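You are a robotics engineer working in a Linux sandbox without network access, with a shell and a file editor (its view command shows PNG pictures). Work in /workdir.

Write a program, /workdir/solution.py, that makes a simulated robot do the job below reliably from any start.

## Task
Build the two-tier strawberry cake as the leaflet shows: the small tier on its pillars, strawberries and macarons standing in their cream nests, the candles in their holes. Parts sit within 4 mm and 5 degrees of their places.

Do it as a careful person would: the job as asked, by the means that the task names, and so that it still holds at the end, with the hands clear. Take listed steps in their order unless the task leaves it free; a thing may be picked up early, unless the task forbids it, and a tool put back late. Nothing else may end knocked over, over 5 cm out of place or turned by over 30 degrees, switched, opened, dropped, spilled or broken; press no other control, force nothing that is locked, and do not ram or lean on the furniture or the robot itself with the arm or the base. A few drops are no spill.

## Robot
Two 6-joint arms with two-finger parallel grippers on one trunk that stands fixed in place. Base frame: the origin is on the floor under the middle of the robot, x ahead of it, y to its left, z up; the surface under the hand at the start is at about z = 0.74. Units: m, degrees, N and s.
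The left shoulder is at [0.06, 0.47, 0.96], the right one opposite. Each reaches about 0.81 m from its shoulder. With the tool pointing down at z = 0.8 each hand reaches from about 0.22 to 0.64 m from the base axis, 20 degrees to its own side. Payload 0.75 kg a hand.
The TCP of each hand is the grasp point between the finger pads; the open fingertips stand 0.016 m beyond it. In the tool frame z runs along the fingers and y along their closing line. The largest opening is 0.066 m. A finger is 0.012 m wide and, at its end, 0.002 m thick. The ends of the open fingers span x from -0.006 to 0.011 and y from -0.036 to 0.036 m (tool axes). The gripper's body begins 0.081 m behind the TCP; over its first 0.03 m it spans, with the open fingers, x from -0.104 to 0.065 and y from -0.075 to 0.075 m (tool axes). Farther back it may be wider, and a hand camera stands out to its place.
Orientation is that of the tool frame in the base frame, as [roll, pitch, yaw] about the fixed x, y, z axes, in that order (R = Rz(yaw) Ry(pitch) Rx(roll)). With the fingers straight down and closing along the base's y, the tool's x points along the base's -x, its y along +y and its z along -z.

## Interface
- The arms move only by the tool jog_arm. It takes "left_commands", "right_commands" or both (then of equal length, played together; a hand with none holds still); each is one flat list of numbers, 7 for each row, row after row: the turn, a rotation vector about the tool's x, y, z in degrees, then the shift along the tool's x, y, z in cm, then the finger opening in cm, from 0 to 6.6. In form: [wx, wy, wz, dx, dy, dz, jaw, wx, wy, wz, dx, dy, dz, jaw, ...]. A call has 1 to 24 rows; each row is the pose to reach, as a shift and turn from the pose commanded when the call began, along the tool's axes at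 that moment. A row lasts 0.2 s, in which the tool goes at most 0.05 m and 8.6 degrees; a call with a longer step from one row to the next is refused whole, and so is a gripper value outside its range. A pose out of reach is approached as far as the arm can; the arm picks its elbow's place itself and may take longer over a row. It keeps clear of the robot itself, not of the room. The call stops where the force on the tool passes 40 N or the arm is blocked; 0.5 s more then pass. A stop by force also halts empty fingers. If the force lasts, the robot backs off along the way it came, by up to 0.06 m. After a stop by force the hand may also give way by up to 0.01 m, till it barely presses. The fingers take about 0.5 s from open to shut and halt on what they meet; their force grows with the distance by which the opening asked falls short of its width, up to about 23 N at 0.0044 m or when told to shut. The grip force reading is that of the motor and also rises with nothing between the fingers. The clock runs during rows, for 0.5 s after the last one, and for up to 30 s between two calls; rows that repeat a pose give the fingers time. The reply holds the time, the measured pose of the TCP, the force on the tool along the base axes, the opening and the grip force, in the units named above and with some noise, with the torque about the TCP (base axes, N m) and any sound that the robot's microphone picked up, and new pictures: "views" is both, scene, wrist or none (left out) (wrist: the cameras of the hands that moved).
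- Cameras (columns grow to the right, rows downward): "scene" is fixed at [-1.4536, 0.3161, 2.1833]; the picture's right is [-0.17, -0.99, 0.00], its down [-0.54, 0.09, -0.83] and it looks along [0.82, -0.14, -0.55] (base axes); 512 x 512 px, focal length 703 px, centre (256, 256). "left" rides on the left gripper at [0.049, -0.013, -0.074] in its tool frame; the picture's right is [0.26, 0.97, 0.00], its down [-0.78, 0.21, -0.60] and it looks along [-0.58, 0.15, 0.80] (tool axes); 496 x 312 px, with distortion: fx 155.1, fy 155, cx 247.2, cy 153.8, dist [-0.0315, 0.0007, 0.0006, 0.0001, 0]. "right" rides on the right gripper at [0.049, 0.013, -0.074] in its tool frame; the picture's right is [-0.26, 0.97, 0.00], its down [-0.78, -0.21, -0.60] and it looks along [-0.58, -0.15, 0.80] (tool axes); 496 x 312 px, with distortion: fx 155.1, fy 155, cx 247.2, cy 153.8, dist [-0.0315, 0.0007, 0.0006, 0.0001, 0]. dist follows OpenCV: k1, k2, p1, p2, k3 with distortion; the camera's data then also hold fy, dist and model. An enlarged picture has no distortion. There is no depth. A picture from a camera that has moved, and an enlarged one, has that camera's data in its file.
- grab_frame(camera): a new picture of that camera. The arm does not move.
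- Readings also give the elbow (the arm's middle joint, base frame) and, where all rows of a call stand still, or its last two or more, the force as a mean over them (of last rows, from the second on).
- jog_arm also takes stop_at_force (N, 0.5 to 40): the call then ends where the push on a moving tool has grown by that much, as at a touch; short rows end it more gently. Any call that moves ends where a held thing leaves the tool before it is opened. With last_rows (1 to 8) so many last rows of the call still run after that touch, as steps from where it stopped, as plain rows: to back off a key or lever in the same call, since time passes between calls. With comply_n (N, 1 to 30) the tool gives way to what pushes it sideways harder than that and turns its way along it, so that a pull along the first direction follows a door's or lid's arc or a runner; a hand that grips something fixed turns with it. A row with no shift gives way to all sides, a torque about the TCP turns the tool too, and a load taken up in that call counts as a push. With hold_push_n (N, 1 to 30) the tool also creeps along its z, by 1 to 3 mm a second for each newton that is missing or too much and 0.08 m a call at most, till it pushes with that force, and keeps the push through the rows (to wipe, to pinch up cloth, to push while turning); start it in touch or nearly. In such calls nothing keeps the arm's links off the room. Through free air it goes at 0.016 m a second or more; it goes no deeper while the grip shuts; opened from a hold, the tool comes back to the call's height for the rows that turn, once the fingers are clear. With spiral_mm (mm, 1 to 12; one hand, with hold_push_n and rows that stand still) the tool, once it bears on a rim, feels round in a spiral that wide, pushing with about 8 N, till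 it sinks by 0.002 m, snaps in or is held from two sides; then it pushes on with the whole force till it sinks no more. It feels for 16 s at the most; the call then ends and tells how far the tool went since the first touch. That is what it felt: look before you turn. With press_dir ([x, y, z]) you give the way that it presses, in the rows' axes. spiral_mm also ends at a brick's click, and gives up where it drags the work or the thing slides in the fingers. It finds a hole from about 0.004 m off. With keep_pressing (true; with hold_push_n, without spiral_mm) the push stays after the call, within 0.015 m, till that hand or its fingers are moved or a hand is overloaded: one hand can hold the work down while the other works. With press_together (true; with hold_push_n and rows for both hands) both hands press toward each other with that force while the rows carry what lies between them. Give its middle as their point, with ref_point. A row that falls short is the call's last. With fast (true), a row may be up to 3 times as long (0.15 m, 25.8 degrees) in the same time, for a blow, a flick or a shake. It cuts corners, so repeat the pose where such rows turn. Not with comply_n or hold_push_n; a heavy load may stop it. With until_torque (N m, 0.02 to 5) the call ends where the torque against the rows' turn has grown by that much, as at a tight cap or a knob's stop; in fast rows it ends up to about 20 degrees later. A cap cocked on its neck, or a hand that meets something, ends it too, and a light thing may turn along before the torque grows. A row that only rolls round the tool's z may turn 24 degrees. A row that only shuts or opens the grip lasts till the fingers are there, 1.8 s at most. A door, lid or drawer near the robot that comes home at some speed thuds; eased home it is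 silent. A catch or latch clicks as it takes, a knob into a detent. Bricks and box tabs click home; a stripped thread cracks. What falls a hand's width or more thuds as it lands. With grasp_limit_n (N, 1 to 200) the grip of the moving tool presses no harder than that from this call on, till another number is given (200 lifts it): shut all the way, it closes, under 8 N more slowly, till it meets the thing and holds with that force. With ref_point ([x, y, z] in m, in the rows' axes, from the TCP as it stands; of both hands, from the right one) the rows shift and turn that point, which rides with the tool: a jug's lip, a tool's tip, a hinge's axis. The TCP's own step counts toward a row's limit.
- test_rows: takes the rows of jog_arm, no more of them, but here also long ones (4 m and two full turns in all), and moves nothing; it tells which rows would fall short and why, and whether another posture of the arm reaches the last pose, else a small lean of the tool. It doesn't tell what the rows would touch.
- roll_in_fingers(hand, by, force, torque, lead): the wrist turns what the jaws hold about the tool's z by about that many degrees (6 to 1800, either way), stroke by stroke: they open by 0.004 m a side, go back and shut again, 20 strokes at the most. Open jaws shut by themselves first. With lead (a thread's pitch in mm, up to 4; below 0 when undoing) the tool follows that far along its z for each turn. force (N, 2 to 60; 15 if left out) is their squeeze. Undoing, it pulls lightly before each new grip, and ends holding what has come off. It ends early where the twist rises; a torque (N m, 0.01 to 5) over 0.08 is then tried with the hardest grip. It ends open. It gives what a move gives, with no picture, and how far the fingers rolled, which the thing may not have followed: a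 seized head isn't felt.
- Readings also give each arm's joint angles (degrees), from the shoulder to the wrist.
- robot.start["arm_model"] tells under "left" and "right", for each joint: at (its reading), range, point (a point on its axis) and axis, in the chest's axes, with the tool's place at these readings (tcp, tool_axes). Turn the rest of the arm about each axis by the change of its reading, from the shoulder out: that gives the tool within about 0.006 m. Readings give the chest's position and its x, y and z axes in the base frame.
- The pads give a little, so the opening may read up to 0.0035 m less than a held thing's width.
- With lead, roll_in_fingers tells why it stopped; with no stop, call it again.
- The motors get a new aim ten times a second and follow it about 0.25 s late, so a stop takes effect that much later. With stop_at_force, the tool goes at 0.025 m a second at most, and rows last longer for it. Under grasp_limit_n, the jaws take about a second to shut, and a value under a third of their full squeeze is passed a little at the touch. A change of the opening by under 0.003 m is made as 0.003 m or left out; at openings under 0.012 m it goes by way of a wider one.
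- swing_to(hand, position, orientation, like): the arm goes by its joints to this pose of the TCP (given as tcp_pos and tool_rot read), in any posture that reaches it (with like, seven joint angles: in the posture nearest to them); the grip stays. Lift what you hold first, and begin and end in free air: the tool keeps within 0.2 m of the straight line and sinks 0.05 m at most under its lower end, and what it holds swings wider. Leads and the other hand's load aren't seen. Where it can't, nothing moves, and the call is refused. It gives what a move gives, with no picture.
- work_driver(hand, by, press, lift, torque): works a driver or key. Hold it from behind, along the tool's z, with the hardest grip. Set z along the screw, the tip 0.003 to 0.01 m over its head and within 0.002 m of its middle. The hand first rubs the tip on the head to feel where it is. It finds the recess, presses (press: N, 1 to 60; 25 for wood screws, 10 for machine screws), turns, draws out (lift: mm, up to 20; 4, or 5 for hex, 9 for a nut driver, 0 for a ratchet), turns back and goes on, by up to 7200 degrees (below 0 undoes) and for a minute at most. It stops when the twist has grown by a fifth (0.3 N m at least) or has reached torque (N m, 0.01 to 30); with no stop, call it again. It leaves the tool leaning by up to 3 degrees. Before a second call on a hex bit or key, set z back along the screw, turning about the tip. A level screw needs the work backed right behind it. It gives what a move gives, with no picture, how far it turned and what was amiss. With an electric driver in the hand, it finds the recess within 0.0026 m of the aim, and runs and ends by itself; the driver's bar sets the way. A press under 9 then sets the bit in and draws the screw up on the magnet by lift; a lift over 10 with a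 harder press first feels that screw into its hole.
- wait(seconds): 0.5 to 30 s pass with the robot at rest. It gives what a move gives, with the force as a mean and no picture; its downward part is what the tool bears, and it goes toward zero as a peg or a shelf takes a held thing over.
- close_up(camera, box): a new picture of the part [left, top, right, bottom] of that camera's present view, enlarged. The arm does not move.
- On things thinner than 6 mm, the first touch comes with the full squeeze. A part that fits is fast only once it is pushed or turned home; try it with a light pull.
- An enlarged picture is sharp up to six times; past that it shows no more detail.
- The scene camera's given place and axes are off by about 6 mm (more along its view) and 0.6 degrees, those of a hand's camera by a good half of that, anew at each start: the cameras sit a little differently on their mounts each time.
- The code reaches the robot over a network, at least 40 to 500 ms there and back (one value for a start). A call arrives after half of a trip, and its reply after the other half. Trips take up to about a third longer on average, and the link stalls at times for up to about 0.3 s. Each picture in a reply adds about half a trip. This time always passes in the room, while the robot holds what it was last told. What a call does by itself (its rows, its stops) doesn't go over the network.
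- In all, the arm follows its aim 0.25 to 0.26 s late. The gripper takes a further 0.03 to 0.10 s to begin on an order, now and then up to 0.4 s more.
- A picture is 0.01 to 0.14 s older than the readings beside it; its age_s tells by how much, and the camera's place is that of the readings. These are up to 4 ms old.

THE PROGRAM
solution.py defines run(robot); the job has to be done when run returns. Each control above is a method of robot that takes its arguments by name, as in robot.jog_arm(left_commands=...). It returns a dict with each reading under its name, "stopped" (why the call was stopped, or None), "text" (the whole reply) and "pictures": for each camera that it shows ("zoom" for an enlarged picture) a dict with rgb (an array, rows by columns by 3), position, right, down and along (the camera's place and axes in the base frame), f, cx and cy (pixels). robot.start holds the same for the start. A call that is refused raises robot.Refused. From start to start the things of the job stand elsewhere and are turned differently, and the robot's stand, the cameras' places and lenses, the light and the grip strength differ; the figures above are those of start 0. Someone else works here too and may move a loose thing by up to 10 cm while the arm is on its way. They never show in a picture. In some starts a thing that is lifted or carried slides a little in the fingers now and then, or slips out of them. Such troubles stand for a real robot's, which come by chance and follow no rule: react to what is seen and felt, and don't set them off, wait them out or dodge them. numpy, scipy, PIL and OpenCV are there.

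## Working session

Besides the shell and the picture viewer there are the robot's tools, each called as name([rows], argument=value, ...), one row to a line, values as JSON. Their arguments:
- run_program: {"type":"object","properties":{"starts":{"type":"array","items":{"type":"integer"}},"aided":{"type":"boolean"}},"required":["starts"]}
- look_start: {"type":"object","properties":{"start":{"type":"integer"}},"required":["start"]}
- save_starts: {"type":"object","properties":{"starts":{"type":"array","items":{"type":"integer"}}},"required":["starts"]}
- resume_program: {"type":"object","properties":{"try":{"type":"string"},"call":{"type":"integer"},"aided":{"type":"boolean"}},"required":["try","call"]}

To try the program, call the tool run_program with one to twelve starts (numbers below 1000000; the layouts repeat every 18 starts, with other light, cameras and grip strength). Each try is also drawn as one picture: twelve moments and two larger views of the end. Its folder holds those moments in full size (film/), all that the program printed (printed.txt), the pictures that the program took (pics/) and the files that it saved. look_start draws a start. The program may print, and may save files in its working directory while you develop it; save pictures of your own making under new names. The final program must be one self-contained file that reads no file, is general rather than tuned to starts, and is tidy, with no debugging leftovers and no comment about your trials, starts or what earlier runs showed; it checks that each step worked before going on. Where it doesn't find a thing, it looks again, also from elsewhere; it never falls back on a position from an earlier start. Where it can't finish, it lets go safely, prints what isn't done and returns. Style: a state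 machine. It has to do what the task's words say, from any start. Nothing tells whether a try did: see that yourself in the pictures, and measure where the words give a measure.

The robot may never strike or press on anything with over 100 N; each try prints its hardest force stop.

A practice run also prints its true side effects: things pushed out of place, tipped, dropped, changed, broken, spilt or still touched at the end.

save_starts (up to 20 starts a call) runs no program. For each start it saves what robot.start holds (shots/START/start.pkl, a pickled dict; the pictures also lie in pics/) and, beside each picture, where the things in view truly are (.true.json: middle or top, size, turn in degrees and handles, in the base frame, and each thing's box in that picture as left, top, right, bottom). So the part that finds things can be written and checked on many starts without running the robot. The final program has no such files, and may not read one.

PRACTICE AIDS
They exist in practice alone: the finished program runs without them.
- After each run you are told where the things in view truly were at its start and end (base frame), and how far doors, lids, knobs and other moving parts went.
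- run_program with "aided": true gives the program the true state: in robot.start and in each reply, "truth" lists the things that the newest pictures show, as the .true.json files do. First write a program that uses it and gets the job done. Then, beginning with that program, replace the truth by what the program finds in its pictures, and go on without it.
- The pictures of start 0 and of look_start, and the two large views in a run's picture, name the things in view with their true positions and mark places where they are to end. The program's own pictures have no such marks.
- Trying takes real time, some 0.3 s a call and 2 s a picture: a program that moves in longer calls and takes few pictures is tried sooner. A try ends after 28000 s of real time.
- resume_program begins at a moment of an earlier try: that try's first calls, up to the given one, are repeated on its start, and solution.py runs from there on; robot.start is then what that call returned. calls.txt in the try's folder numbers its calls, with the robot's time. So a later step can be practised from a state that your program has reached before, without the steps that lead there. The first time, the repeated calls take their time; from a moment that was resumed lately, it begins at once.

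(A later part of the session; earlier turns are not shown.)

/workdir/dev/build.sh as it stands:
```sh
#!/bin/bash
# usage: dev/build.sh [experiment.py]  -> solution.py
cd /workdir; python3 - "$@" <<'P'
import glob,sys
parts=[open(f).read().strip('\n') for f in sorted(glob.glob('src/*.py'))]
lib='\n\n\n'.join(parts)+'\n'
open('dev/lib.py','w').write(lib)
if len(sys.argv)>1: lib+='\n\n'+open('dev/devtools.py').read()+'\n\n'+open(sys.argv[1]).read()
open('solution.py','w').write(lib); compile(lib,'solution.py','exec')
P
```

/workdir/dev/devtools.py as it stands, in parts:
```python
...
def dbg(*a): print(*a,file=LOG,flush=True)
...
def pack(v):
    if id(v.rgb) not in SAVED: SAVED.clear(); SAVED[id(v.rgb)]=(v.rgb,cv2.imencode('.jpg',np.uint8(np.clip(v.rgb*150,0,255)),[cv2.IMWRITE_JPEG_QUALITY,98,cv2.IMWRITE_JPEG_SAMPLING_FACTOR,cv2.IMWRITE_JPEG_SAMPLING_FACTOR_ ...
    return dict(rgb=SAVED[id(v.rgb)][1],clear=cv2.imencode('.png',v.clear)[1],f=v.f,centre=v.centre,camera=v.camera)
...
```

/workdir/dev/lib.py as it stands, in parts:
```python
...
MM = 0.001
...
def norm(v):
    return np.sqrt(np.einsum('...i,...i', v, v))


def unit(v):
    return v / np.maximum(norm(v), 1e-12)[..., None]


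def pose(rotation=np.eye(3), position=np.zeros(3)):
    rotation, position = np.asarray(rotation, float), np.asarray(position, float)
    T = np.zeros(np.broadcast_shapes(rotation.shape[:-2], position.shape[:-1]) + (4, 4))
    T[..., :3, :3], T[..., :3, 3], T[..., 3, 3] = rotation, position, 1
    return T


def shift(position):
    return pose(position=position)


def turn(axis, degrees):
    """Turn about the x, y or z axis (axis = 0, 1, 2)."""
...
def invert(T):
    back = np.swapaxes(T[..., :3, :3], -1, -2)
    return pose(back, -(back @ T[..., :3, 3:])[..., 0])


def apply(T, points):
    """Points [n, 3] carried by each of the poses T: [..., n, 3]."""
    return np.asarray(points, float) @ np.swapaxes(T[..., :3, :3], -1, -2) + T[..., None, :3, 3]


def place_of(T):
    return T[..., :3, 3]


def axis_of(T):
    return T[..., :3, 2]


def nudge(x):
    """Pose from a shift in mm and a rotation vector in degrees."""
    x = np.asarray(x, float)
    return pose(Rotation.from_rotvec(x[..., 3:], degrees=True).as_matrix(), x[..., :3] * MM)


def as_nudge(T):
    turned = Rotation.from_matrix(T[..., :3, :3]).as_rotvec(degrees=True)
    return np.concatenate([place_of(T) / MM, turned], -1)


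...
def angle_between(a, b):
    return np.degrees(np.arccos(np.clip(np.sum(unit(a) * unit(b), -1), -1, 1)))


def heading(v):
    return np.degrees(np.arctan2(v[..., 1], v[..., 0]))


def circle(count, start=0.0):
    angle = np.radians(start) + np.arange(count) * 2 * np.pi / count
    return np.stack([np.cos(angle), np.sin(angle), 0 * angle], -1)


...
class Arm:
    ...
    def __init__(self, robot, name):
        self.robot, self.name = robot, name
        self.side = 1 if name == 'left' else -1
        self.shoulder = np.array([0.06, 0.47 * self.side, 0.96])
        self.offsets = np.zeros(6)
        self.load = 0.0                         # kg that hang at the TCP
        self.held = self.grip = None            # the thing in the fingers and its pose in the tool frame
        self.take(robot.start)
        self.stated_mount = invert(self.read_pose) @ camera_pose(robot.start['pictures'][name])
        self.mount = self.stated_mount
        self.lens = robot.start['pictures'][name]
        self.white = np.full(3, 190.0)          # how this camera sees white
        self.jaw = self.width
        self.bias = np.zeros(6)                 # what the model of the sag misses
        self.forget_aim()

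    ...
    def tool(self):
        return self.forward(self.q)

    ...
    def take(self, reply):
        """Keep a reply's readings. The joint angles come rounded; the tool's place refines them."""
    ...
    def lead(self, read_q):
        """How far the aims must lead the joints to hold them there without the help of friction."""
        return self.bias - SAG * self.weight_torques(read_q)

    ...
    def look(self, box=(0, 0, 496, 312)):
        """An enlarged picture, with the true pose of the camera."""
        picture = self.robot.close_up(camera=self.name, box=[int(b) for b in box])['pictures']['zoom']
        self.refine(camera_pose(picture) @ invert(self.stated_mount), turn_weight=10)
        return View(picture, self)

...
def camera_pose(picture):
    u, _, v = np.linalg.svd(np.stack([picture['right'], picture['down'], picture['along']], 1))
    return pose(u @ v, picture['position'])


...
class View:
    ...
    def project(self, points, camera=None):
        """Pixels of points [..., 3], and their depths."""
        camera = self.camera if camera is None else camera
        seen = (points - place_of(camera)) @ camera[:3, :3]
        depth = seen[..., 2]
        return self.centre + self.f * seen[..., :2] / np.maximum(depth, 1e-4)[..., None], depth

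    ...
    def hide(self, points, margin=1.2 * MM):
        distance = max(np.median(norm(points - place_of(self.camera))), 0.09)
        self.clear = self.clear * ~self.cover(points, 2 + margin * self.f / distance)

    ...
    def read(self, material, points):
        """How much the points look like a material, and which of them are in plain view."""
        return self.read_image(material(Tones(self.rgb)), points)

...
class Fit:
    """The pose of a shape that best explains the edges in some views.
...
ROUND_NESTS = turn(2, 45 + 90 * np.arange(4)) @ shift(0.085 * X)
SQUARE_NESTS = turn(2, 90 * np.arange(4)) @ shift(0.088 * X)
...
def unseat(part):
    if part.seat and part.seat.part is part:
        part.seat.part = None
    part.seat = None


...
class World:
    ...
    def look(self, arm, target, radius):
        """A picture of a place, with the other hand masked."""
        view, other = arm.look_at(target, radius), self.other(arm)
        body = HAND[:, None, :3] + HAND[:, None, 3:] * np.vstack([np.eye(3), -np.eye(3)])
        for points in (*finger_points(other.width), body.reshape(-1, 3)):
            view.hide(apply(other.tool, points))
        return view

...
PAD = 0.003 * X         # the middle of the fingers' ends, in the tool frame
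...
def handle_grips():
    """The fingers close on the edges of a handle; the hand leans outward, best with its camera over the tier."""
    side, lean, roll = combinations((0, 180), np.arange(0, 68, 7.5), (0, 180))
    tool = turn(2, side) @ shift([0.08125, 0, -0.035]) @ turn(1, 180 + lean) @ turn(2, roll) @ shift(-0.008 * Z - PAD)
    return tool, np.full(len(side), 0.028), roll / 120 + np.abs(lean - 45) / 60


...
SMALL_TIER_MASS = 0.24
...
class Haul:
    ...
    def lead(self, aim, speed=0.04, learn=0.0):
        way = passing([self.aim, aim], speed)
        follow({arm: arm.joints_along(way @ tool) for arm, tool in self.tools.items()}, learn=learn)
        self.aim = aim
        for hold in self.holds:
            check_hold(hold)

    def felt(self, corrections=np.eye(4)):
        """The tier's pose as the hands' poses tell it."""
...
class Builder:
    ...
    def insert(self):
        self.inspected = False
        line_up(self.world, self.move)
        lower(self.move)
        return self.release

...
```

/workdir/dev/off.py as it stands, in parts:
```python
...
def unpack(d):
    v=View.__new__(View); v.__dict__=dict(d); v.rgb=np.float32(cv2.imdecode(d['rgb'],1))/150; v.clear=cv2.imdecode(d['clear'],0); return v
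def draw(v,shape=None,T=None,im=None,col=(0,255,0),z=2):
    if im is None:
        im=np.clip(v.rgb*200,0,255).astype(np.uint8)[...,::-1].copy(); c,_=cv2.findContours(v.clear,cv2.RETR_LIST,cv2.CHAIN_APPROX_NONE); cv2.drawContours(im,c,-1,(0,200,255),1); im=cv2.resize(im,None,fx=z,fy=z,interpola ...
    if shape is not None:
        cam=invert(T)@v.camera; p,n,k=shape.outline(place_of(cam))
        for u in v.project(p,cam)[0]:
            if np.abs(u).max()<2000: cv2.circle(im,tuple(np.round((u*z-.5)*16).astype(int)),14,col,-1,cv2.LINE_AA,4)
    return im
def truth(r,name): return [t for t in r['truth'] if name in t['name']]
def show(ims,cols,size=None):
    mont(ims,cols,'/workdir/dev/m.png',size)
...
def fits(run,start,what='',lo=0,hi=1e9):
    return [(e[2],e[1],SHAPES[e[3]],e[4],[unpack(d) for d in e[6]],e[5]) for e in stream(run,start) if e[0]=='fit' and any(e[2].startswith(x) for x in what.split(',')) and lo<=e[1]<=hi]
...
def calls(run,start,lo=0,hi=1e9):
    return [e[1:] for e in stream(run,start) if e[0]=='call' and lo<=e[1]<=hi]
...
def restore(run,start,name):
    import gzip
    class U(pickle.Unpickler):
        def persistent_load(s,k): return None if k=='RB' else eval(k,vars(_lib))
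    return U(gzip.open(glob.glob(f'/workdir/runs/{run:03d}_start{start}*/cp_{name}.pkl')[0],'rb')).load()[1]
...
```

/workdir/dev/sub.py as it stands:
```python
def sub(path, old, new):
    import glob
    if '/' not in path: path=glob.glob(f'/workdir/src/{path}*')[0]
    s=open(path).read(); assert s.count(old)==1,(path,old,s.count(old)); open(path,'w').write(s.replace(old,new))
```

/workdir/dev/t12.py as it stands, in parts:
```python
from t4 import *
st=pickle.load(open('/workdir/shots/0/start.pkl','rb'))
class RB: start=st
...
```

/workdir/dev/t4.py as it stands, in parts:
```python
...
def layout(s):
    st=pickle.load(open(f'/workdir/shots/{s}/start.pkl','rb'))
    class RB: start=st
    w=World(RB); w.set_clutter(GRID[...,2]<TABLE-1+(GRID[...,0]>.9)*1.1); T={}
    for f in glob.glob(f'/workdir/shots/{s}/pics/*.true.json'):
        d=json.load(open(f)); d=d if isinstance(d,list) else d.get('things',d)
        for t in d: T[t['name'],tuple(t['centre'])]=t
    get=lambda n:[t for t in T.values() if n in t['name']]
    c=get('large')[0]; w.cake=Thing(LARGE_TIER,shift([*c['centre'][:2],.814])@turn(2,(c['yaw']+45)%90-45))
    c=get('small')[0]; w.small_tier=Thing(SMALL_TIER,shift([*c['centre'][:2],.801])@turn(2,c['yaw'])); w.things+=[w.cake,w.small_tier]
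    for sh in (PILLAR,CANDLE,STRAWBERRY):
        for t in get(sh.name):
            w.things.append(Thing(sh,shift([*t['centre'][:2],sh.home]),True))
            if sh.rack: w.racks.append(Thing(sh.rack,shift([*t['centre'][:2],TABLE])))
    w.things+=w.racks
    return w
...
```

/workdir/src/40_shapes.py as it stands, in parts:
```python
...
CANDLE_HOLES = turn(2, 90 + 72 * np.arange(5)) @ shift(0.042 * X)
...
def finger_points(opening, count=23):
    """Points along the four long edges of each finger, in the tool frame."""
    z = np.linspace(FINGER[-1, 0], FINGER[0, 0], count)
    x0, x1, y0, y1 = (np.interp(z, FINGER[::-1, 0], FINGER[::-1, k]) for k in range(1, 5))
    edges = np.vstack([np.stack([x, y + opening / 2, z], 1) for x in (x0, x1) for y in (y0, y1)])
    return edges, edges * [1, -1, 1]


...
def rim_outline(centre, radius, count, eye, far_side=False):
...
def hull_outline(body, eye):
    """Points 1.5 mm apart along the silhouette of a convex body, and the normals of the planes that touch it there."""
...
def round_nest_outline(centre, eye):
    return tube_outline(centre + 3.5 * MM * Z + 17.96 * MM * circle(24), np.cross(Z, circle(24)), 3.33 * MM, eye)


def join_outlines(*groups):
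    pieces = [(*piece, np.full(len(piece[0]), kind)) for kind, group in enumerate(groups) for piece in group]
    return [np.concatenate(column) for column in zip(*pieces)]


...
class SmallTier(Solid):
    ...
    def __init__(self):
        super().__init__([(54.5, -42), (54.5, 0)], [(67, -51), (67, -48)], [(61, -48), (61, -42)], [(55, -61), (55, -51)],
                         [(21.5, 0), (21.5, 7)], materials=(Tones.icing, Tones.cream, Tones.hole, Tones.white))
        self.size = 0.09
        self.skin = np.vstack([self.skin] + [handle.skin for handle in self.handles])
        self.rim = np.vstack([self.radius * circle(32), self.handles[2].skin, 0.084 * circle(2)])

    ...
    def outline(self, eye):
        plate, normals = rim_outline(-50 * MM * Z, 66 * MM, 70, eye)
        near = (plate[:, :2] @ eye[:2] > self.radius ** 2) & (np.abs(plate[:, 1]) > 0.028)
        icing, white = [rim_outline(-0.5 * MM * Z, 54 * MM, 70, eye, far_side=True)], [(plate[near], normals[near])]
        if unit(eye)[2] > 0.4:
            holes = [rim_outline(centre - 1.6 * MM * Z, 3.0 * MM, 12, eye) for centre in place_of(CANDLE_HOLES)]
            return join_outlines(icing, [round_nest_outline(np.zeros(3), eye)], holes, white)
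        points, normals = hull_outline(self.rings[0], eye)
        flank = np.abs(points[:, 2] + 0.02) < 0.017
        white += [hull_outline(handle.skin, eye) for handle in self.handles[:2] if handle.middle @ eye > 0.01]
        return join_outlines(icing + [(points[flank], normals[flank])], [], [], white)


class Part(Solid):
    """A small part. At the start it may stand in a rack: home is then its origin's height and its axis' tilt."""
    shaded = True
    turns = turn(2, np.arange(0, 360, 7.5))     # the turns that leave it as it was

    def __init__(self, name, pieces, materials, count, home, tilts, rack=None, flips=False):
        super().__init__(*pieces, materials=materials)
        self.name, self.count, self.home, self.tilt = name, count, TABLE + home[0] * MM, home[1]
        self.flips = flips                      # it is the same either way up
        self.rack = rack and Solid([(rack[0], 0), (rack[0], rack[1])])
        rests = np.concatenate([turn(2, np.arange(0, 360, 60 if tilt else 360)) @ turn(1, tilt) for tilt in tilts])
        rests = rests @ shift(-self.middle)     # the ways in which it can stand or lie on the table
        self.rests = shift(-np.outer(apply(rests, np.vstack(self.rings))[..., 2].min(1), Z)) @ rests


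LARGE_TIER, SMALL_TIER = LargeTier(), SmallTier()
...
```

View /workdir/dev/m.png

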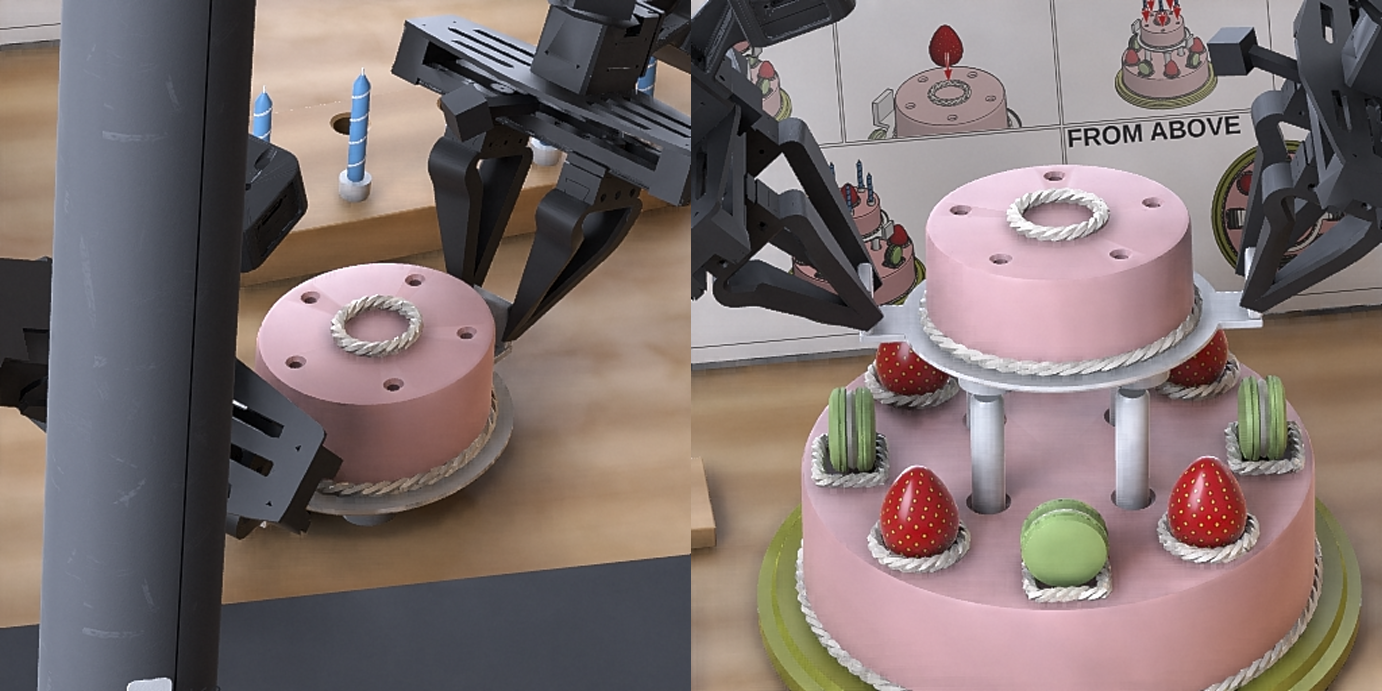

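```bash
cd /workdir/dev; ls ../shots | wc -l; cat > t24.py <<'P'
from off import *
import json
ims=[]
for s in sorted(map(int,os.listdir('/workdir/shots')))[:36]:
    st=pickle.load(open(f'/workdir/shots/{s}/start.pkl','rb')); p=st['pictures']['scene']; cam=camera_pose(p)
    c=[t for t in json.load(open(glob.glob(f'/workdir/shots/{s}/**/*scene.true.json',recursive=True)[0])) if 'large' in t['name']] if 1 else 0
    tg=np.array(c[0]['centre'])+.08*Z if c else np.array([.5,0,.86])
    q=apply(invert(cam),[tg])[0]; u=q[:2]/q[2]*p['f']+[p['cx'],p['cy']]
    if s<20: print(s,np.array(p['position']),round(p['f']),'mm/px %.2f'%(q[2]/p['f']*1000/6),'bearing %d elev %d'%(heading(place_of(cam)-tg),90-angle_between(place_of(cam)-tg,Z)))
    k=1.5; im=cv2.warpAffine(p['rgb'][...,::-1].copy(),np.array([[k,0,110-k*u[0]],[0,k,85-k*u[1]]]),(220,170),flags=cv2.INTER_CUBIC); cv2.putText(im,str(s),(3,14),0,.5,(0,255,255),1); ims.append(im)
show(ims,6)
P
python3 t24.py
```

```text
18Traceback (most recent call last):
  File "/workdir/dev/t24.py", line 6, in <module>
    c=[t for t in json.load(open(glob.glob(f'/workdir/shots/{s}/**/*scene.true.json',recursive=True)[0])) if 'large' in t['name']] if 1 else 0
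                                                                                                                        ~^^^^^^^^
TypeError: string indices must be integers, not 'str'
```

View /workdir/dev/m.png

```text
The path /workdir/dev/m.png does not exist. Please provide a valid path.
```

```bash
cd /workdir/dev; python3 - <<'P'
s=open('t24.py').read().replace("recursive=True)[0])) if","recursive=True)[0]))['things'] if"); open('t24.py','w').write(s)
import json,glob
print(list(json.load(open(glob.glob('/workdir/shots/0/**/*scene.true.json',recursive=True)[0])).keys()))
P
python3 t24.py
```

```text
['time_s', 'things']
0 [-1.45  0.32  2.18] 703 mm/px 0.57 bearing 171 elev 33
1 [-0.14 -0.    1.48] 205 mm/px 0.72 bearing 176 elev 42
2 [-0.13 -0.    1.49] 256 mm/px 0.59 bearing -174 elev 42
3 [-0.47  0.77  2.04] 703 mm/px 0.41 bearing 142 elev 42
4 [-0.52  0.76  2.05] 650 mm/px 0.45 bearing 142 elev 42
5 [-2.22  0.54  1.77] 703 mm/px 0.70 bearing 167 elev 17
6 [-1.82  0.46  1.69] 703 mm/px 0.58 bearing 168 elev 19
7 [-1.44  0.76  1.76] 703 mm/px 0.53 bearing 159 elev 24
8 [-1.28  0.71  1.74] 703 mm/px 0.51 bearing 157 elev 23
9 [-1.55  0.67  2.09] 687 mm/px 0.62 bearing 160 elev 29
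10 [-1.06  0.78  1.77] 703 mm/px 0.47 bearing 152 elev 27
11 [-2.06 -3.46  1.4 ] 703 mm/px 1.02 bearing -127 elev 7
12 [-0.03  0.67  2.17] 703 mm/px 0.37 bearing 127 elev 56
13 [-0.59  0.68  2.21] 703 mm/px 0.44 bearing 143 elev 46
14 [-0.57  0.8   2.05] 703 mm/px 0.43 bearing 144 elev 41
15 [-1.58  0.5   1.75] 703 mm/px 0.53 bearing 163 elev 23
16 [-0.07  0.72  1.99] 703 mm/px 0.36 bearing 128 elev 48
17 [-2.    0.49  1.19] 703 mm/px 0.62 bearing 168 elev 7
```

View /workdir/dev/m.png

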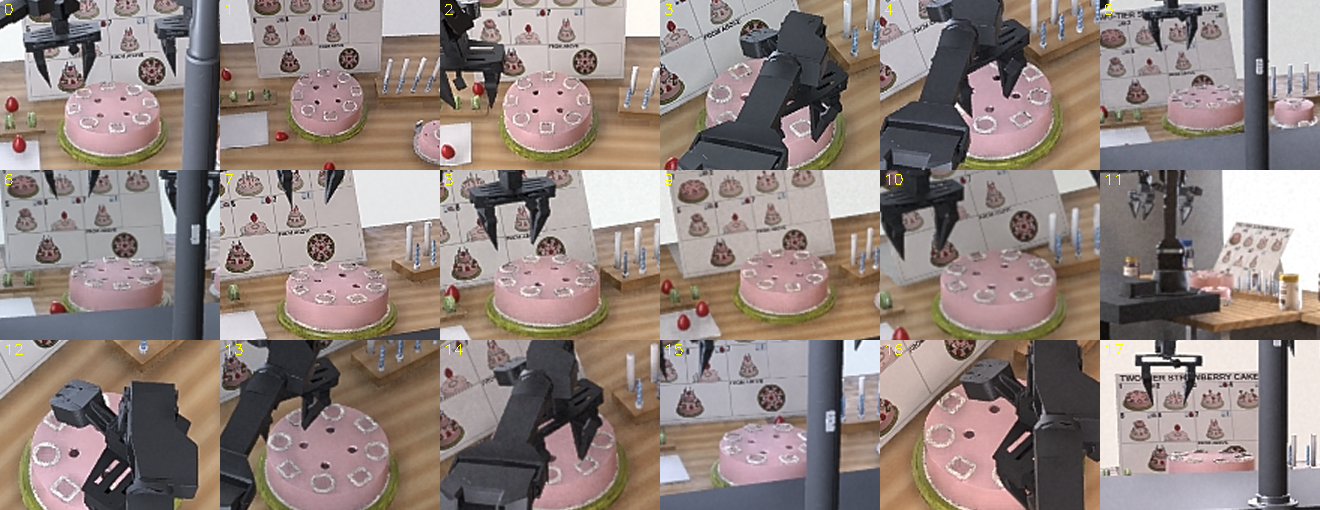

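```bash
cd /workdir && python3 - <<'P'
import sys; sys.path.insert(0,'dev')
from sub import sub
s=open('src/40_shapes.py').read()
a=s.index("        plate, normals = rim_outline(-50"); b=s.index("class Part(Solid)")
s=s[:a]+'''        points, normals = hull_outline(self.icing, eye)
        upper = np.flatnonzero(points[:, 2] > -0.036)[::3]
        icing = [(points[upper], normals[upper])]
        points, normals = rim_outline(-50 * MM * Z, 66 * MM, 70, eye)
        near = (points[:, :2] @ eye[:2] > self.radius ** 2) & (np.abs(points[:, 1]) > 0.028)
        plate = [(points[near], normals[near])]
        if unit(eye)[2] > 0.4:
            holes = [rim_outline(centre - 1.6 * MM * Z, 3.0 * MM, 12, eye) for centre in place_of(CANDLE_HOLES)]
            return join_outlines(icing, [round_nest_outline(np.zeros(3), eye)], holes, plate)
        handles = [hull_outline(handle.skin, eye) for handle in self.handles[:2] if handle.middle @ eye > 0.01]
        return join_outlines(icing, [], [], plate + handles)


'''+s[b:]
open('src/40_shapes.py','w').write(s)
sub('40','''        self.size = 0.09
''','''        self.size = 0.09
        self.icing = np.vstack([r * circle(72) + z * Z for r, z in ((54, -0.5), (54.7, -2), (54.7, -42))]) * MM
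''')
sub('70','shift(-0.008 * Z - PAD)','shift(-0.002 * Z - PAD)')
P
dev/build.sh; cd dev; cat > t22.py <<'P'
from off import *
F=fits(40,'0','held,anchor',645,647); felt=F[2][5]; ims=[]
vl=F[0][4][0]; vl.camera=F[0][5]@invert(F[0][3])@vl.camera; vr=F[2][4][0]
b=restore(39,'0','623'); L=b.world.arms[0]
vl.clear=np.ones_like(vl.clear)
for f in finger_points(.023): vl.hide(apply(vl.camera@invert(L.mount),f))
for views in ([vl],[vr],[vl,vr]):
  for z in (0,-3,-6,-9):
    fr=felt@shift(-.035*Z+z*MM*Z)
    f=Fit(SMALL_TIER,felt@shift(z*MM*Z),views,(1,.7,3,.01,2,.5),reach=2.5,slop=(.2,.1),frame=fr)
    print(len(views),z,'%.2f'%f.support,f.shown,f.matched,as_nudge(invert(felt)@f.pose).round(1))
    if z==-6 and len(views)==2: ims=[draw(v,SMALL_TIER,f.pose,z=1.4) for v in views]
show(ims,2)
P
timeout 100 python3 t22.py
```

```text
1 0 0.54 [46.] [25.] [-2.6  1.   2.7  0.  -3.7 -0.5]
1 -3 0.52 [46.] [24.] [-1.   0.9 -0.3 -0.  -1.5 -0.5]
1 -6 0.05 [55.] [3.] [-0.   0.7 -6.   0.   0.  -0.5]
1 -9 0.18 [68.] [12.] [ -1.3   1.1 -11.5  -0.   -0.5  -0.7]
1 0 0.15 [41.] [6.] [-0.8  0.   0.1 -0.  -0.5  0. ]
1 -3 0.17 [42.] [7.] [-1.  -0.3 -1.8 -0.  -0.5 -0. ]
1 -6 0.55 [44.] [24.] [ -2.4  -1.6 -13.1  -0.   -3.2  -1.1]
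1 -9 0.26 [47.] [12.] [ -0.2   0.8 -14.2   0.   -0.7   0. ]
2 0 0.40 [46. 27.] [26.  3.] [-3.7  0.4  3.4 -0.  -4.  -0.7]
2 -3 0.33 [46. 42.] [23.  6.] [-0.4  0.6 -2.1 -0.  -0.1 -0.7]
2 -6 0.19 [65. 43.] [10. 11.] [-1.9  0.7 -9.1 -0.  -2.5 -0.8]
2 -9 0.18 [69. 47.] [ 9. 12.] [  0.1   1.1 -13.5   0.    0.8  -0.5]
```

View /workdir/dev/m.png

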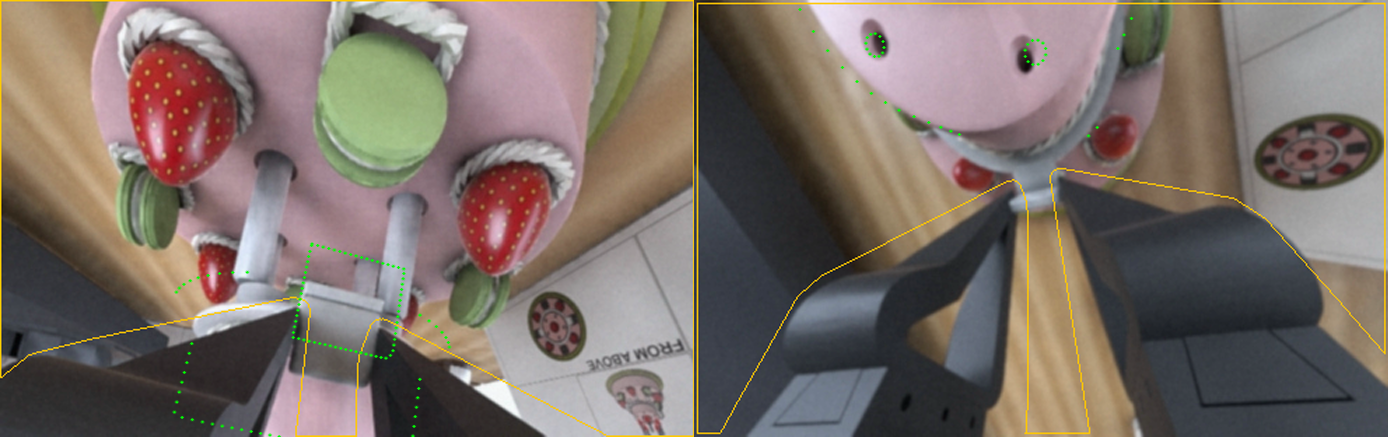

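```bash
cd /workdir/dev; cat > t22.py <<'P'
from off import *
F=fits(40,'0','held,anchor,near',630,647); felt=F[3][5]
def rays(v,px): 
    d=np.column_stack([(np.array(px)/1.4-v.centre)/v.f,np.ones(len(px))]); return d@v.camera[:3,:3].T
for f,px in ((F[2],[(25,485-437),(326,505-437)]),(F[3],[(876-694,43),(1026-694,53)])):
    v=f[4][0]; print(v.f,v.centre,v.rgb.shape,'cam in felt',place_of(invert(felt)@v.camera)*1000, axis_of(invert(felt)@v.camera)); r=rays(v,px); e=place_of(v.camera)
    for z in (.936,.93,.924):
        P=e+r*((z-e[2])/r[:,2:]); print(z,norm(P[0]-P[1])*1000,(apply(invert(felt),P)*1000).round(1).tolist())
print(place_of(CANDLE_HOLES)*1000)
v=F[0][4][0]; print('near cam',place_of(invert(F[0][3])@v.camera)*1000,axis_of(invert(F[0][3])@v.camera))
b=restore(39,'0','623'); R=b.world.arms[1]
for n,nm,k,r in calls(40,'0',629,644):
    if nm=='jog_arm' and n in(629,638,639,640,644): R.take(r); print(n,place_of(R.tool)*1000,place_of(R.tool@R.mount)*1000,angle_between(axis_of(R.tool),-Z))
P
timeout 100 python3 t22.py
```

```text
275.3 [256.4 291.2] (312, 496, 3) cam in felt [68.71 12.2  53.1 ] [ 0.22 -0.16 -0.96]
0.936 37.80389030287087 [[27.4, -25.5, 0.1], [40.5, 9.9, 0.1]]
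0.93 42.0913458336233 [[22.7, -29.8, -6.0], [37.3, 9.7, -5.9]]
0.924 46.378801364375626 [[18.0, -34.1, -12.0], [34.1, 9.4, -11.9]]
134.0 [247.1 154.1] (312, 496, 3) cam in felt [70.03 13.15 53.45] [ 0.23 -0.15 -0.96]
0.936 39.04185029483203 [[29.3, -25.9, 0.1], [42.4, 10.9, 0.1]]
0.93 43.4413716619512 [[24.8, -30.3, -6.0], [39.3, 10.6, -5.9]]
0.924 47.84089302907027 [[20.2, -34.8, -12.0], [36.2, 10.3, -11.9]]
[[  0.    42.     0.  ]
 [-39.94  12.98   0.  ]
 [-24.69 -33.98   0.  ]
 [ 24.69 -33.98   0.  ]
 [ 39.94  12.98   0.  ]]
near cam [ 79.06  12.11 102.63] [ 0.21 -0.15 -0.97]
629 [ 444.93 -326.25  823.  ] [ 443.61 -303.59  905.61] 22.779514911860183
638 [ 439.79 -320.04  774.38] [ 438.04 -296.24  856.66] 21.870894742915315
639 [ 439.53 -318.87  773.8 ] [ 437.65 -295.35  856.16] 22.006131819198135
640 [ 438.37 -318.22  921.58] [ 437.06 -295.   1004.03] 22.385135689536288
644 [499.66 -56.31 906.46] [514.6  -39.06 989.03] 22.616103308518294
```

```bash
cd /workdir/dev; cat > t22.py <<'P'
from off import *
F=fits(40,'0','held,anchor,near',630,647); felt=F[3][5]
def wire(v,T,z=2.6):
    im=draw(v,z=z)
    def line(P,c): cv2.polylines(im,[np.int32(v.project(apply(T,P))[0]*z*16)],False,c,1,cv2.LINE_AA,4)
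    for r,h in((54.5,0),(67,-48),(61,-48)): line((r*circle(90)+h*Z)*MM,(0,255,0))
    for c in place_of(CANDLE_HOLES): line(c+.004*circle(20),(0,255,0))
    for s in(1,-1):
        for h in(-24,-51): line(np.array([[s*78.5,-14,h],[s*84,-14,h],[s*84,14,h],[s*78.5,14,h],[s*78.5,-14,h]])*MM,(0,0,255) if h==-24 else (255,0,0))
    return im
show([wire(F[3][4][0],felt@shift(-.004*Z))],1)
P
timeout 100 python3 t22.py
```

```text
(no output)
```

View /workdir/dev/m.png

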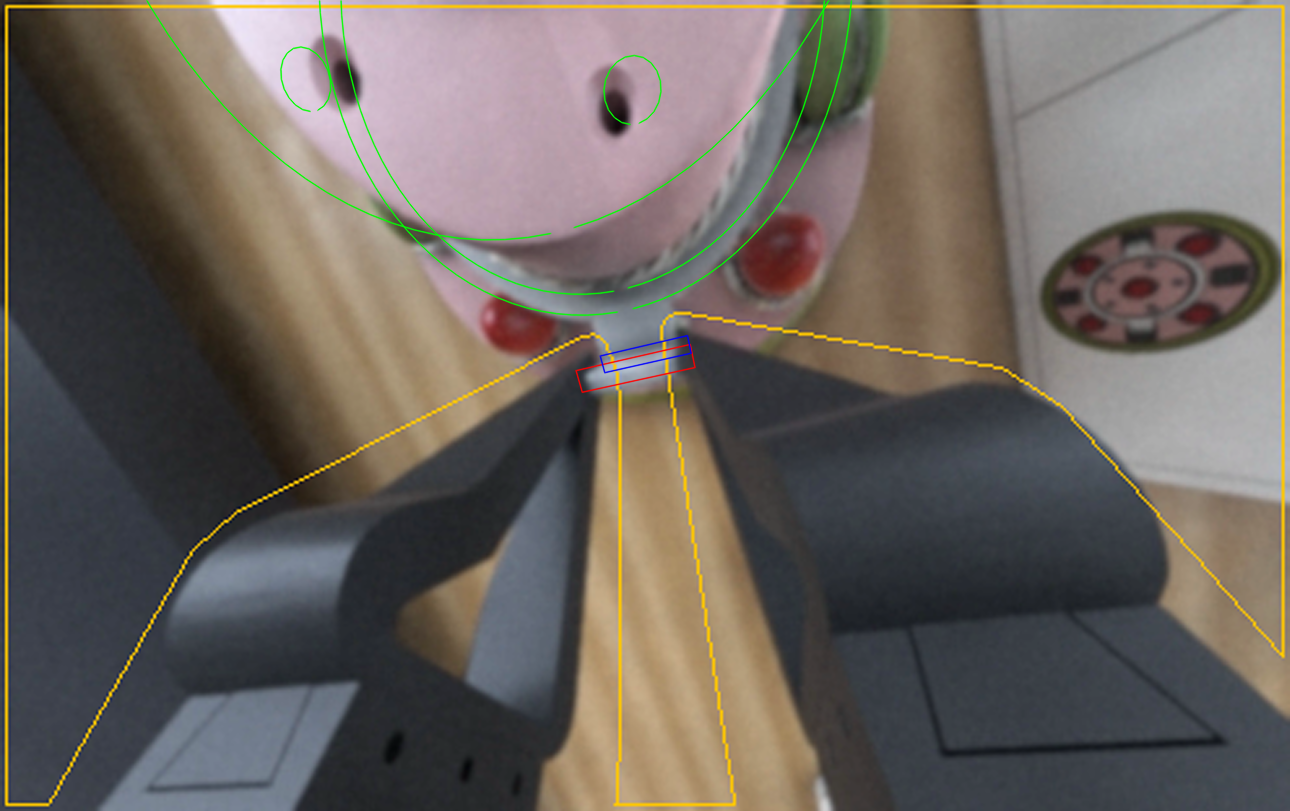

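```bash
cd /workdir/dev; cat > t22.py <<'P'
from off import *
F=fits(40,'0','held,anchor,near',630,647); felt=F[3][5]; cake=F[1][5]
def wire(v,T,z=2.6):
    im=draw(v,z=z)
    def line(P,c): cv2.polylines(im,[np.int32(v.project(apply(T,P))[0]*z*16)],False,c,1,cv2.LINE_AA,4)
    line(.109*circle(90),(0,255,0)); line(.13*circle(90)-.07*Z,(0,255,255))
    for c in place_of(ROUND_NESTS): line(c+.021*circle(20)+.0035*Z,(0,255,0)); line(c+.016*circle(20)+.013*Z,(255,0,0))
    for N in SQUARE_NESTS:
        for s in(-7,7): line(apply(N@shift(.018*Z)@turn(1,90),.018*circle(30)+s*MM*Z),(255,0,0))
    return im
show([wire(F[3][4][0],cake)],1)
import json
for f in sorted(glob.glob('/workdir/runs/040_start0/pics/*.json'))[3:7]: print(f,open(f).read()[:420].replace('\n','').replace(' ',''))
for n,nm,k,r in calls(40,'0',645,647): print(k,r['text'][:300])
P
timeout 100 python3 t22.py
```

```text
/workdir/runs/040_start0/pics/1008_zoom.json {"position":[0.3546,-0.0822,1.0071],"right":[-0.2672,-0.8596,-0.4353],"down":[-0.9342,0.3419,-0.1018],"along":[0.2363,0.3795,-0.8945],"f":323.8,"cx":322.5,"cy":315.2,"age_s":0.033}
/workdir/runs/040_start0/pics/1010_zoom.json {"position":[0.2776,-0.0985,1.0978],"right":[-0.3642,-0.8236,-0.4348],"down":[-0.8961,0.4372,-0.0775],"along":[0.2539,0.3614,-0.8972],"f":249.7,"cx":319.3,"cy":270.8,"age_s":0.025}
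/workdir/runs/040_start0/pics/1012_zoom.json {"position":[0.5402,0.234,1.073],"right":[0.5011,-0.8628,0.0664],"down":[-0.5384,-0.2508,0.8045],"along":[-0.6775,-0.4388,-0.5902],"f":180.8,"cx":157.1,"cy":207.9,"age_s":0.047}
/workdir/runs/040_start0/pics/1014_zoom.json {"position":[0.3289,0.1341,1.0688],"right":[0.9747,0.1901,0.1181],"down":[0.0208,-0.602,0.7982],"along":[0.2228,-0.7755,-0.5907],"f":193.9,"cx":133.4,"cy":223.0,"age_s":0.027}
{'camera': 'left', 'box': [113, 0, 395, 177]} 1.65 times; it has an f, cx and cy of its own
{'camera': 'right', 'box': [112, 0, 374, 165]} 1.77 times; it has an f, cx and cy of its own
{'camera': 'right', 'box': [0, 0, 496, 312]} 0.86 times; it has an f, cx and cy of its own
```

View /workdir/dev/m.png

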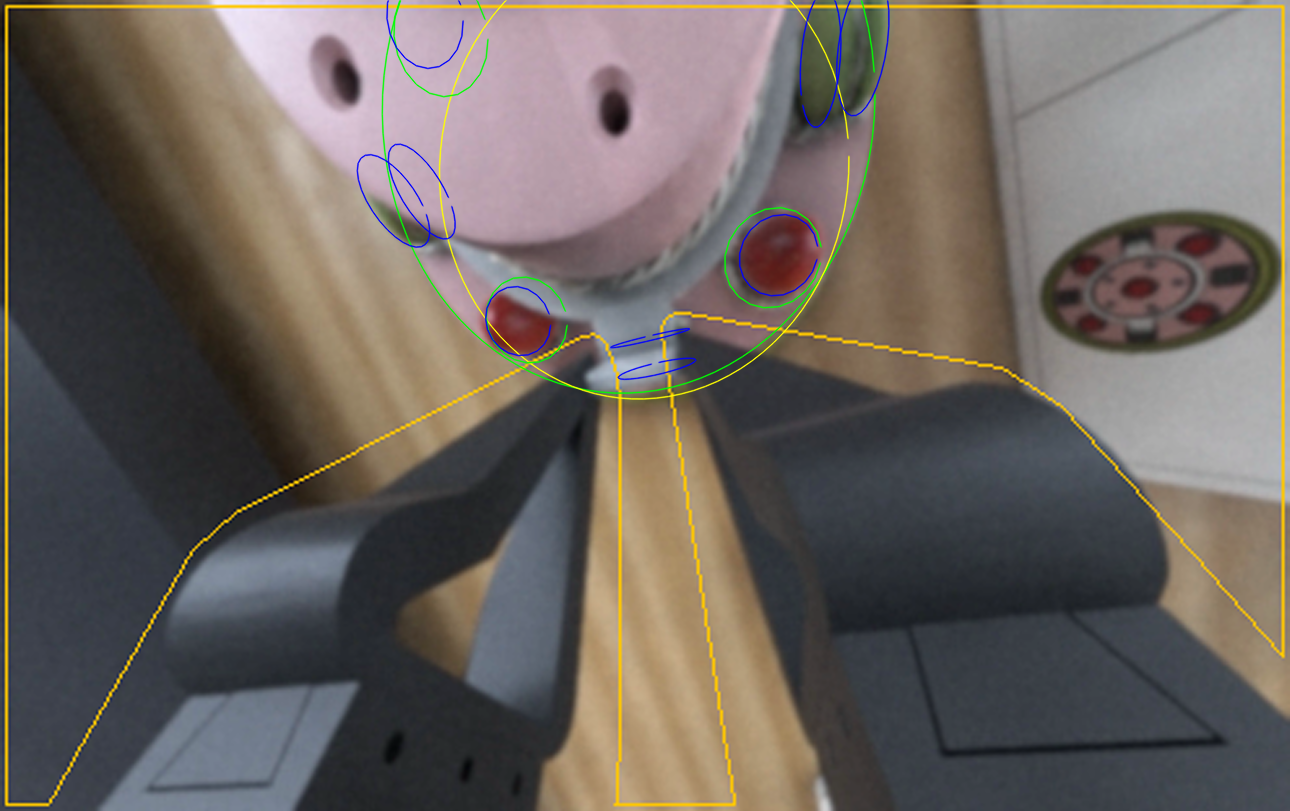

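```bash
cd /workdir/dev; cat > t22.py <<'P'
from off import *
F=fits(40,'0','held,anchor,near',630,647); felt=F[3][5]; v=F[3][4][0]
top=np.array([(212,0),(290,118),(380,203),(500,242),(600,220),(690,158),(740,90),(785,2)])/2.6
plate=np.array([(800,60),(772,180),(722,268),(455,258),(520,300),(580,318)])/2.6
holes=np.array([(336,73),(609,97)])/2.6
def res(x,free):
    d=np.zeros(6); d[free]=x; T=felt@nudge(d); out=[]
    for P,r,h in((top,54.3,-.3),(plate,66.5,-48.5)):
        u=v.project(apply(T,(r*circle(3000)+h*Z)*MM))[0]; out+=list(norm(P[:,None]-u).min(1))
    out+=list((v.project(apply(T,place_of(CANDLE_HOLES)[[3,4]]))[0]-holes).ravel()); return np.array(out)
for free in([0,1,2],[0,1,2,4],[0,1,2,3,4,5]):
    s=least_squares(res,np.zeros(len(free))-1,args=(free,),diff_step=.05); print(free,s.x,np.sqrt(np.mean(s.fun**2)))
v=F[0][4][0]; print(F[0][3][:3,3]*1000)
b=restore(39,'0','623'); R=b.world.arms[1]; print(R.offsets,as_nudge(invert(R.stated_mount)@R.mount),place_of(R.stated_mount)*1000, place_of(R.mount)*1000)
R=b.world.arms[0]; print(R.offsets,as_nudge(invert(R.stated_mount)@R.mount),place_of(R.stated_mount)*1000, place_of(R.mount)*1000)
P
timeout 100 python3 t22.py
```

```text
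[0, 1, 2] [ -4.04  -2.58 -14.26] 4.279990866877719
[0, 1, 2, 4] [ -4.13  -2.84 -16.32  -3.49] 3.894117542697287
[0, 1, 2, 3, 4, 5] [ -4.31  -2.09 -17.68  -1.4   -4.18  -3.36] 3.397180639315735
[ 386.26 -250.1   801.9 ]
[-1.21  0.01  0.12  3.67 -1.33 -2.67] [ 0.84 -3.11  3.64  0.05 -0.05 -0.1 ] [ 48.98  12.08 -73.79] [ 49.07  12.98 -69.01]
[-2.44 -0.15 -0.02  5.7   0.22  1.24] [-0.69 -2.23 -2.17  0.1  -0.02 -0.03] [ 49.07 -13.15 -72.81] [ 51.87 -14.62 -73.22]
```

```bash
cd /workdir; cat > dev/e6.py <<'P'
def RESUME(rb):
    b=restore('/workdir/runs/039_start0/cp_623.pkl'); b.world.failures=[]
    return b
def shot(world,name,target,radius):
    p=RB.start['pictures'].get('scene') or RB.grab_frame(camera='scene')['pictures']['scene']; cam=camera_pose(p); s=apply(invert(cam),[target])[0]
    c=s[:2]/s[2]*p['f']+[p['cx'],p['cy']]; h=max(radius/s[2]*p['f'],43)
    r=RB.close_up(camera='scene',box=[int(c[0]-h),int(c[1]-h),int(c[0]+h),int(c[1]+h)])
    pickle.dump((r,world.cake.pose,H.felt(),[pack(a.look()) for a in world.arms],[a.tool for a in world.arms]),open(name+'.pkl','wb'))
    t=truth(r['truth'],'small'); dbg(name,RB.last['time_s'],place_of(H.felt())*1000,t and (t[0]['centre'],t[0]['yaw'],t[0]['tilt'],t[0]['foot_top_z']))
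_take=take_tier
def take_tier(world,haul):
    global W,H; W=world; H=haul; _take(world,haul); shot(W,'grip',W.small_tier.middle,.13)
def carry_tier(haul, goal):
    unseat(haul.tier)
    for arm in haul.tools: arm.load = SMALL_TIER_MASS / 2
    haul.lead(shift(.02*Z)@haul.aim,learn=.3); shot(W,'lifted',W.small_tier.middle,.13)
    for T in (haul.aim, goal):
        haul.lead(shift((place_of(haul.way[1]) - place_of(T)) * Z) @ T, speed=.07, learn=0.3)
    haul.lead(shift(.005*Z)@goal, learn=0.4)
def seat_tier(world,haul):
    shot(world,'hover',place_of(world.cake.pose)+.04*Z,.14)
    raise SystemExit
P
dev/build.sh dev/e6.py
```

```text
(no output)
```

resume_program(try="039_start0", call=623, aided=true)

```text
start 0: the program ran to its end; ended at 1243 s after 55 calls; force stops 0; side effects: tc upper is still touched; picture: runs/042_start0/film.png
truly, at the start (base frame, m): large cake tier middle [0.545, 0.018, 0.781], turned -92.0 degrees; small cake tier middle [0.382, -0.251, 0.774], turned -52.0 degrees; cake pillar middle [0.578, -0.243, 0.798], turned -82.0 degrees; cake pillar middle [0.585, -0.295, 0.798], turned -82.0 degrees; cake pillar middle [0.593, -0.346, 0.798], turned -82.0 degrees; cake pillar middle [0.6, -0.398, 0.798], turned -82.0 degrees; birthday candle middle [0.525, -0.237, 0.788], turned -82.0 degrees; birthday candle middle [0.531, -0.282, 0.788], turned -82.0 degrees; birthday candle middle [0.538, -0.328, 0.788], turned -82.0 degrees; birthday candle middle [0.544, -0.373, 0.788], turned -82.0 degrees; birthday candle middle [0.55, -0.419, 0.788], turned -82.0 degrees; hulled strawberry middle [0.284, 0.009, 0.759], turned -70.0 degrees; hulled strawberry middle [0.505, 0.239, 0.767], turned 152.0 degrees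; hulled strawberry middle [0.692, 0.319, 0.759], turned -104.0 degrees; hulled strawberry middle [0.314, 0.123, 0.759], turned 47.0 degrees; hulled strawberry middle [0.684, 0.242, 0.759], turned 104.0 degrees
truly, at the end (base frame, m): large cake tier middle [0.505, 0.031, 0.781], turned -96.0 degrees; small cake tier middle [0.507, 0.03, 0.911], turned -96.0 degrees; cake pillar middle [0.538, 0.058, 0.818], turned 11.0 degrees; cake pillar middle [0.478, 0.064, 0.818], turned -31.0 degrees; cake pillar middle [0.531, -0.002, 0.818], turned -33.0 degrees; cake pillar middle [0.471, 0.005, 0.818], turned -37.0 degrees; birthday candle middle [0.524, -0.237, 0.788], turned -82.0 degrees; birthday candle middle [0.531, -0.282, 0.788], turned -82.0 degrees; birthday candle middle [0.537, -0.328, 0.788], turned -82.0 degrees; birthday candle middle [0.544, -0.373, 0.788], turned -82.0 degrees; birthday candle middle [0.55, -0.419, 0.788], turned -82.0 degrees; hulled strawberry middle [0.439, -0.022, 0.835], turned -151.0 degrees; hulled strawberry middle [0.452, 0.097, 0.835], turned 133.0 degrees; hulled strawberry middle [0.692, 0.319, 0.759], turned -104.0 degrees; hulled strawberry middle [0.558, -0.035, 0.835], turned 23.0 degrees; hulled strawberry middle [0.571, 0.083, 0.835], turned 83.0 degrees
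```

```bash
cd /workdir/dev; cut -c1-150 ../runs/042_start0/dbg.txt | tail -11; cat > t23.py <<'P'
from off import *
def wire(v,T,z=1):
    im=draw(v,z=z)
    def line(P,c):
        u,d=v.project(apply(T,P)); cv2.polylines(im,[np.int32(u[d>.01]*z*16)],False,c,1,cv2.LINE_AA,4)
    for r,h in((54.5,0),(67,-48)): line((r*circle(90)+h*Z)*MM,(0,255,0))
    for c in place_of(CANDLE_HOLES): line(c+.004*circle(20),(0,255,0))
    for s in(1,-1):
        for h in(-24,-51): line(np.array([[s*78.5,-14,h],[s*84,-14,h],[s*84,14,h],[s*78.5,14,h],[s*78.5,-14,h]])*MM,(0,0,255) if h==-24 else (255,0,0))
    return im
if __name__=='__main__':
  ims=[]
  for n in('grip','lifted','hover'):
    r,cake,felt,vs,tools=pickle.load(open(f'/workdir/runs/042_start0/{n}.pkl','rb'))
    ims+=[wire(unpack(v),felt) for v in vs]+[cv2.resize(r['pictures']['zoom']['rgb'][60:382,:,::-1],(496,312))]
  show(ims,3)
P
python3 t23.py
```

```text
HAUL [644] t1175 small tier c2.4 (344,-186,-91°) (344,-186,-91°) (508,31,-95°) (508,31,-95°) seat [('left', 30), ('right', 30)]
 [648] near sup 0.98 [83] [81] [ 3.3 -0.9 -1.3  0.9 -0.1  0.4]
 [650] near sup 0.85 [74] [63] [ 1.7 -2.3 -0.3 -0.9 -0.3 -0.7]
 [655] take [ 0.4 -0.7 -0.8]
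 [656] width 0.026 0.028
 [660] take [-0.2  0.6 -0.1]
 [661] width 0.0232 0.028
grip 1223.1 [ 345.5 -187.7  802.2] ([0.341, -0.19, 0.774], -91.0, 0, [0.74, 0.808])
lifted 1226.5 [ 344.9 -184.7  820.4] ([0.34, -0.187, 0.792], -91.0, 2, [0.755, 0.83])
hover 1242.4 [510.4  32.3 940.1] ([0.507, 0.03, 0.911], -96.0, 1, [0.875, 0.947])
real 160 cpu 3 sim 1242.4 {'jog_arm': array([ 34. , 141.1]), 'close_up': array([17., 13.]), 'grab_frame': array([4. , 3.3])}
```

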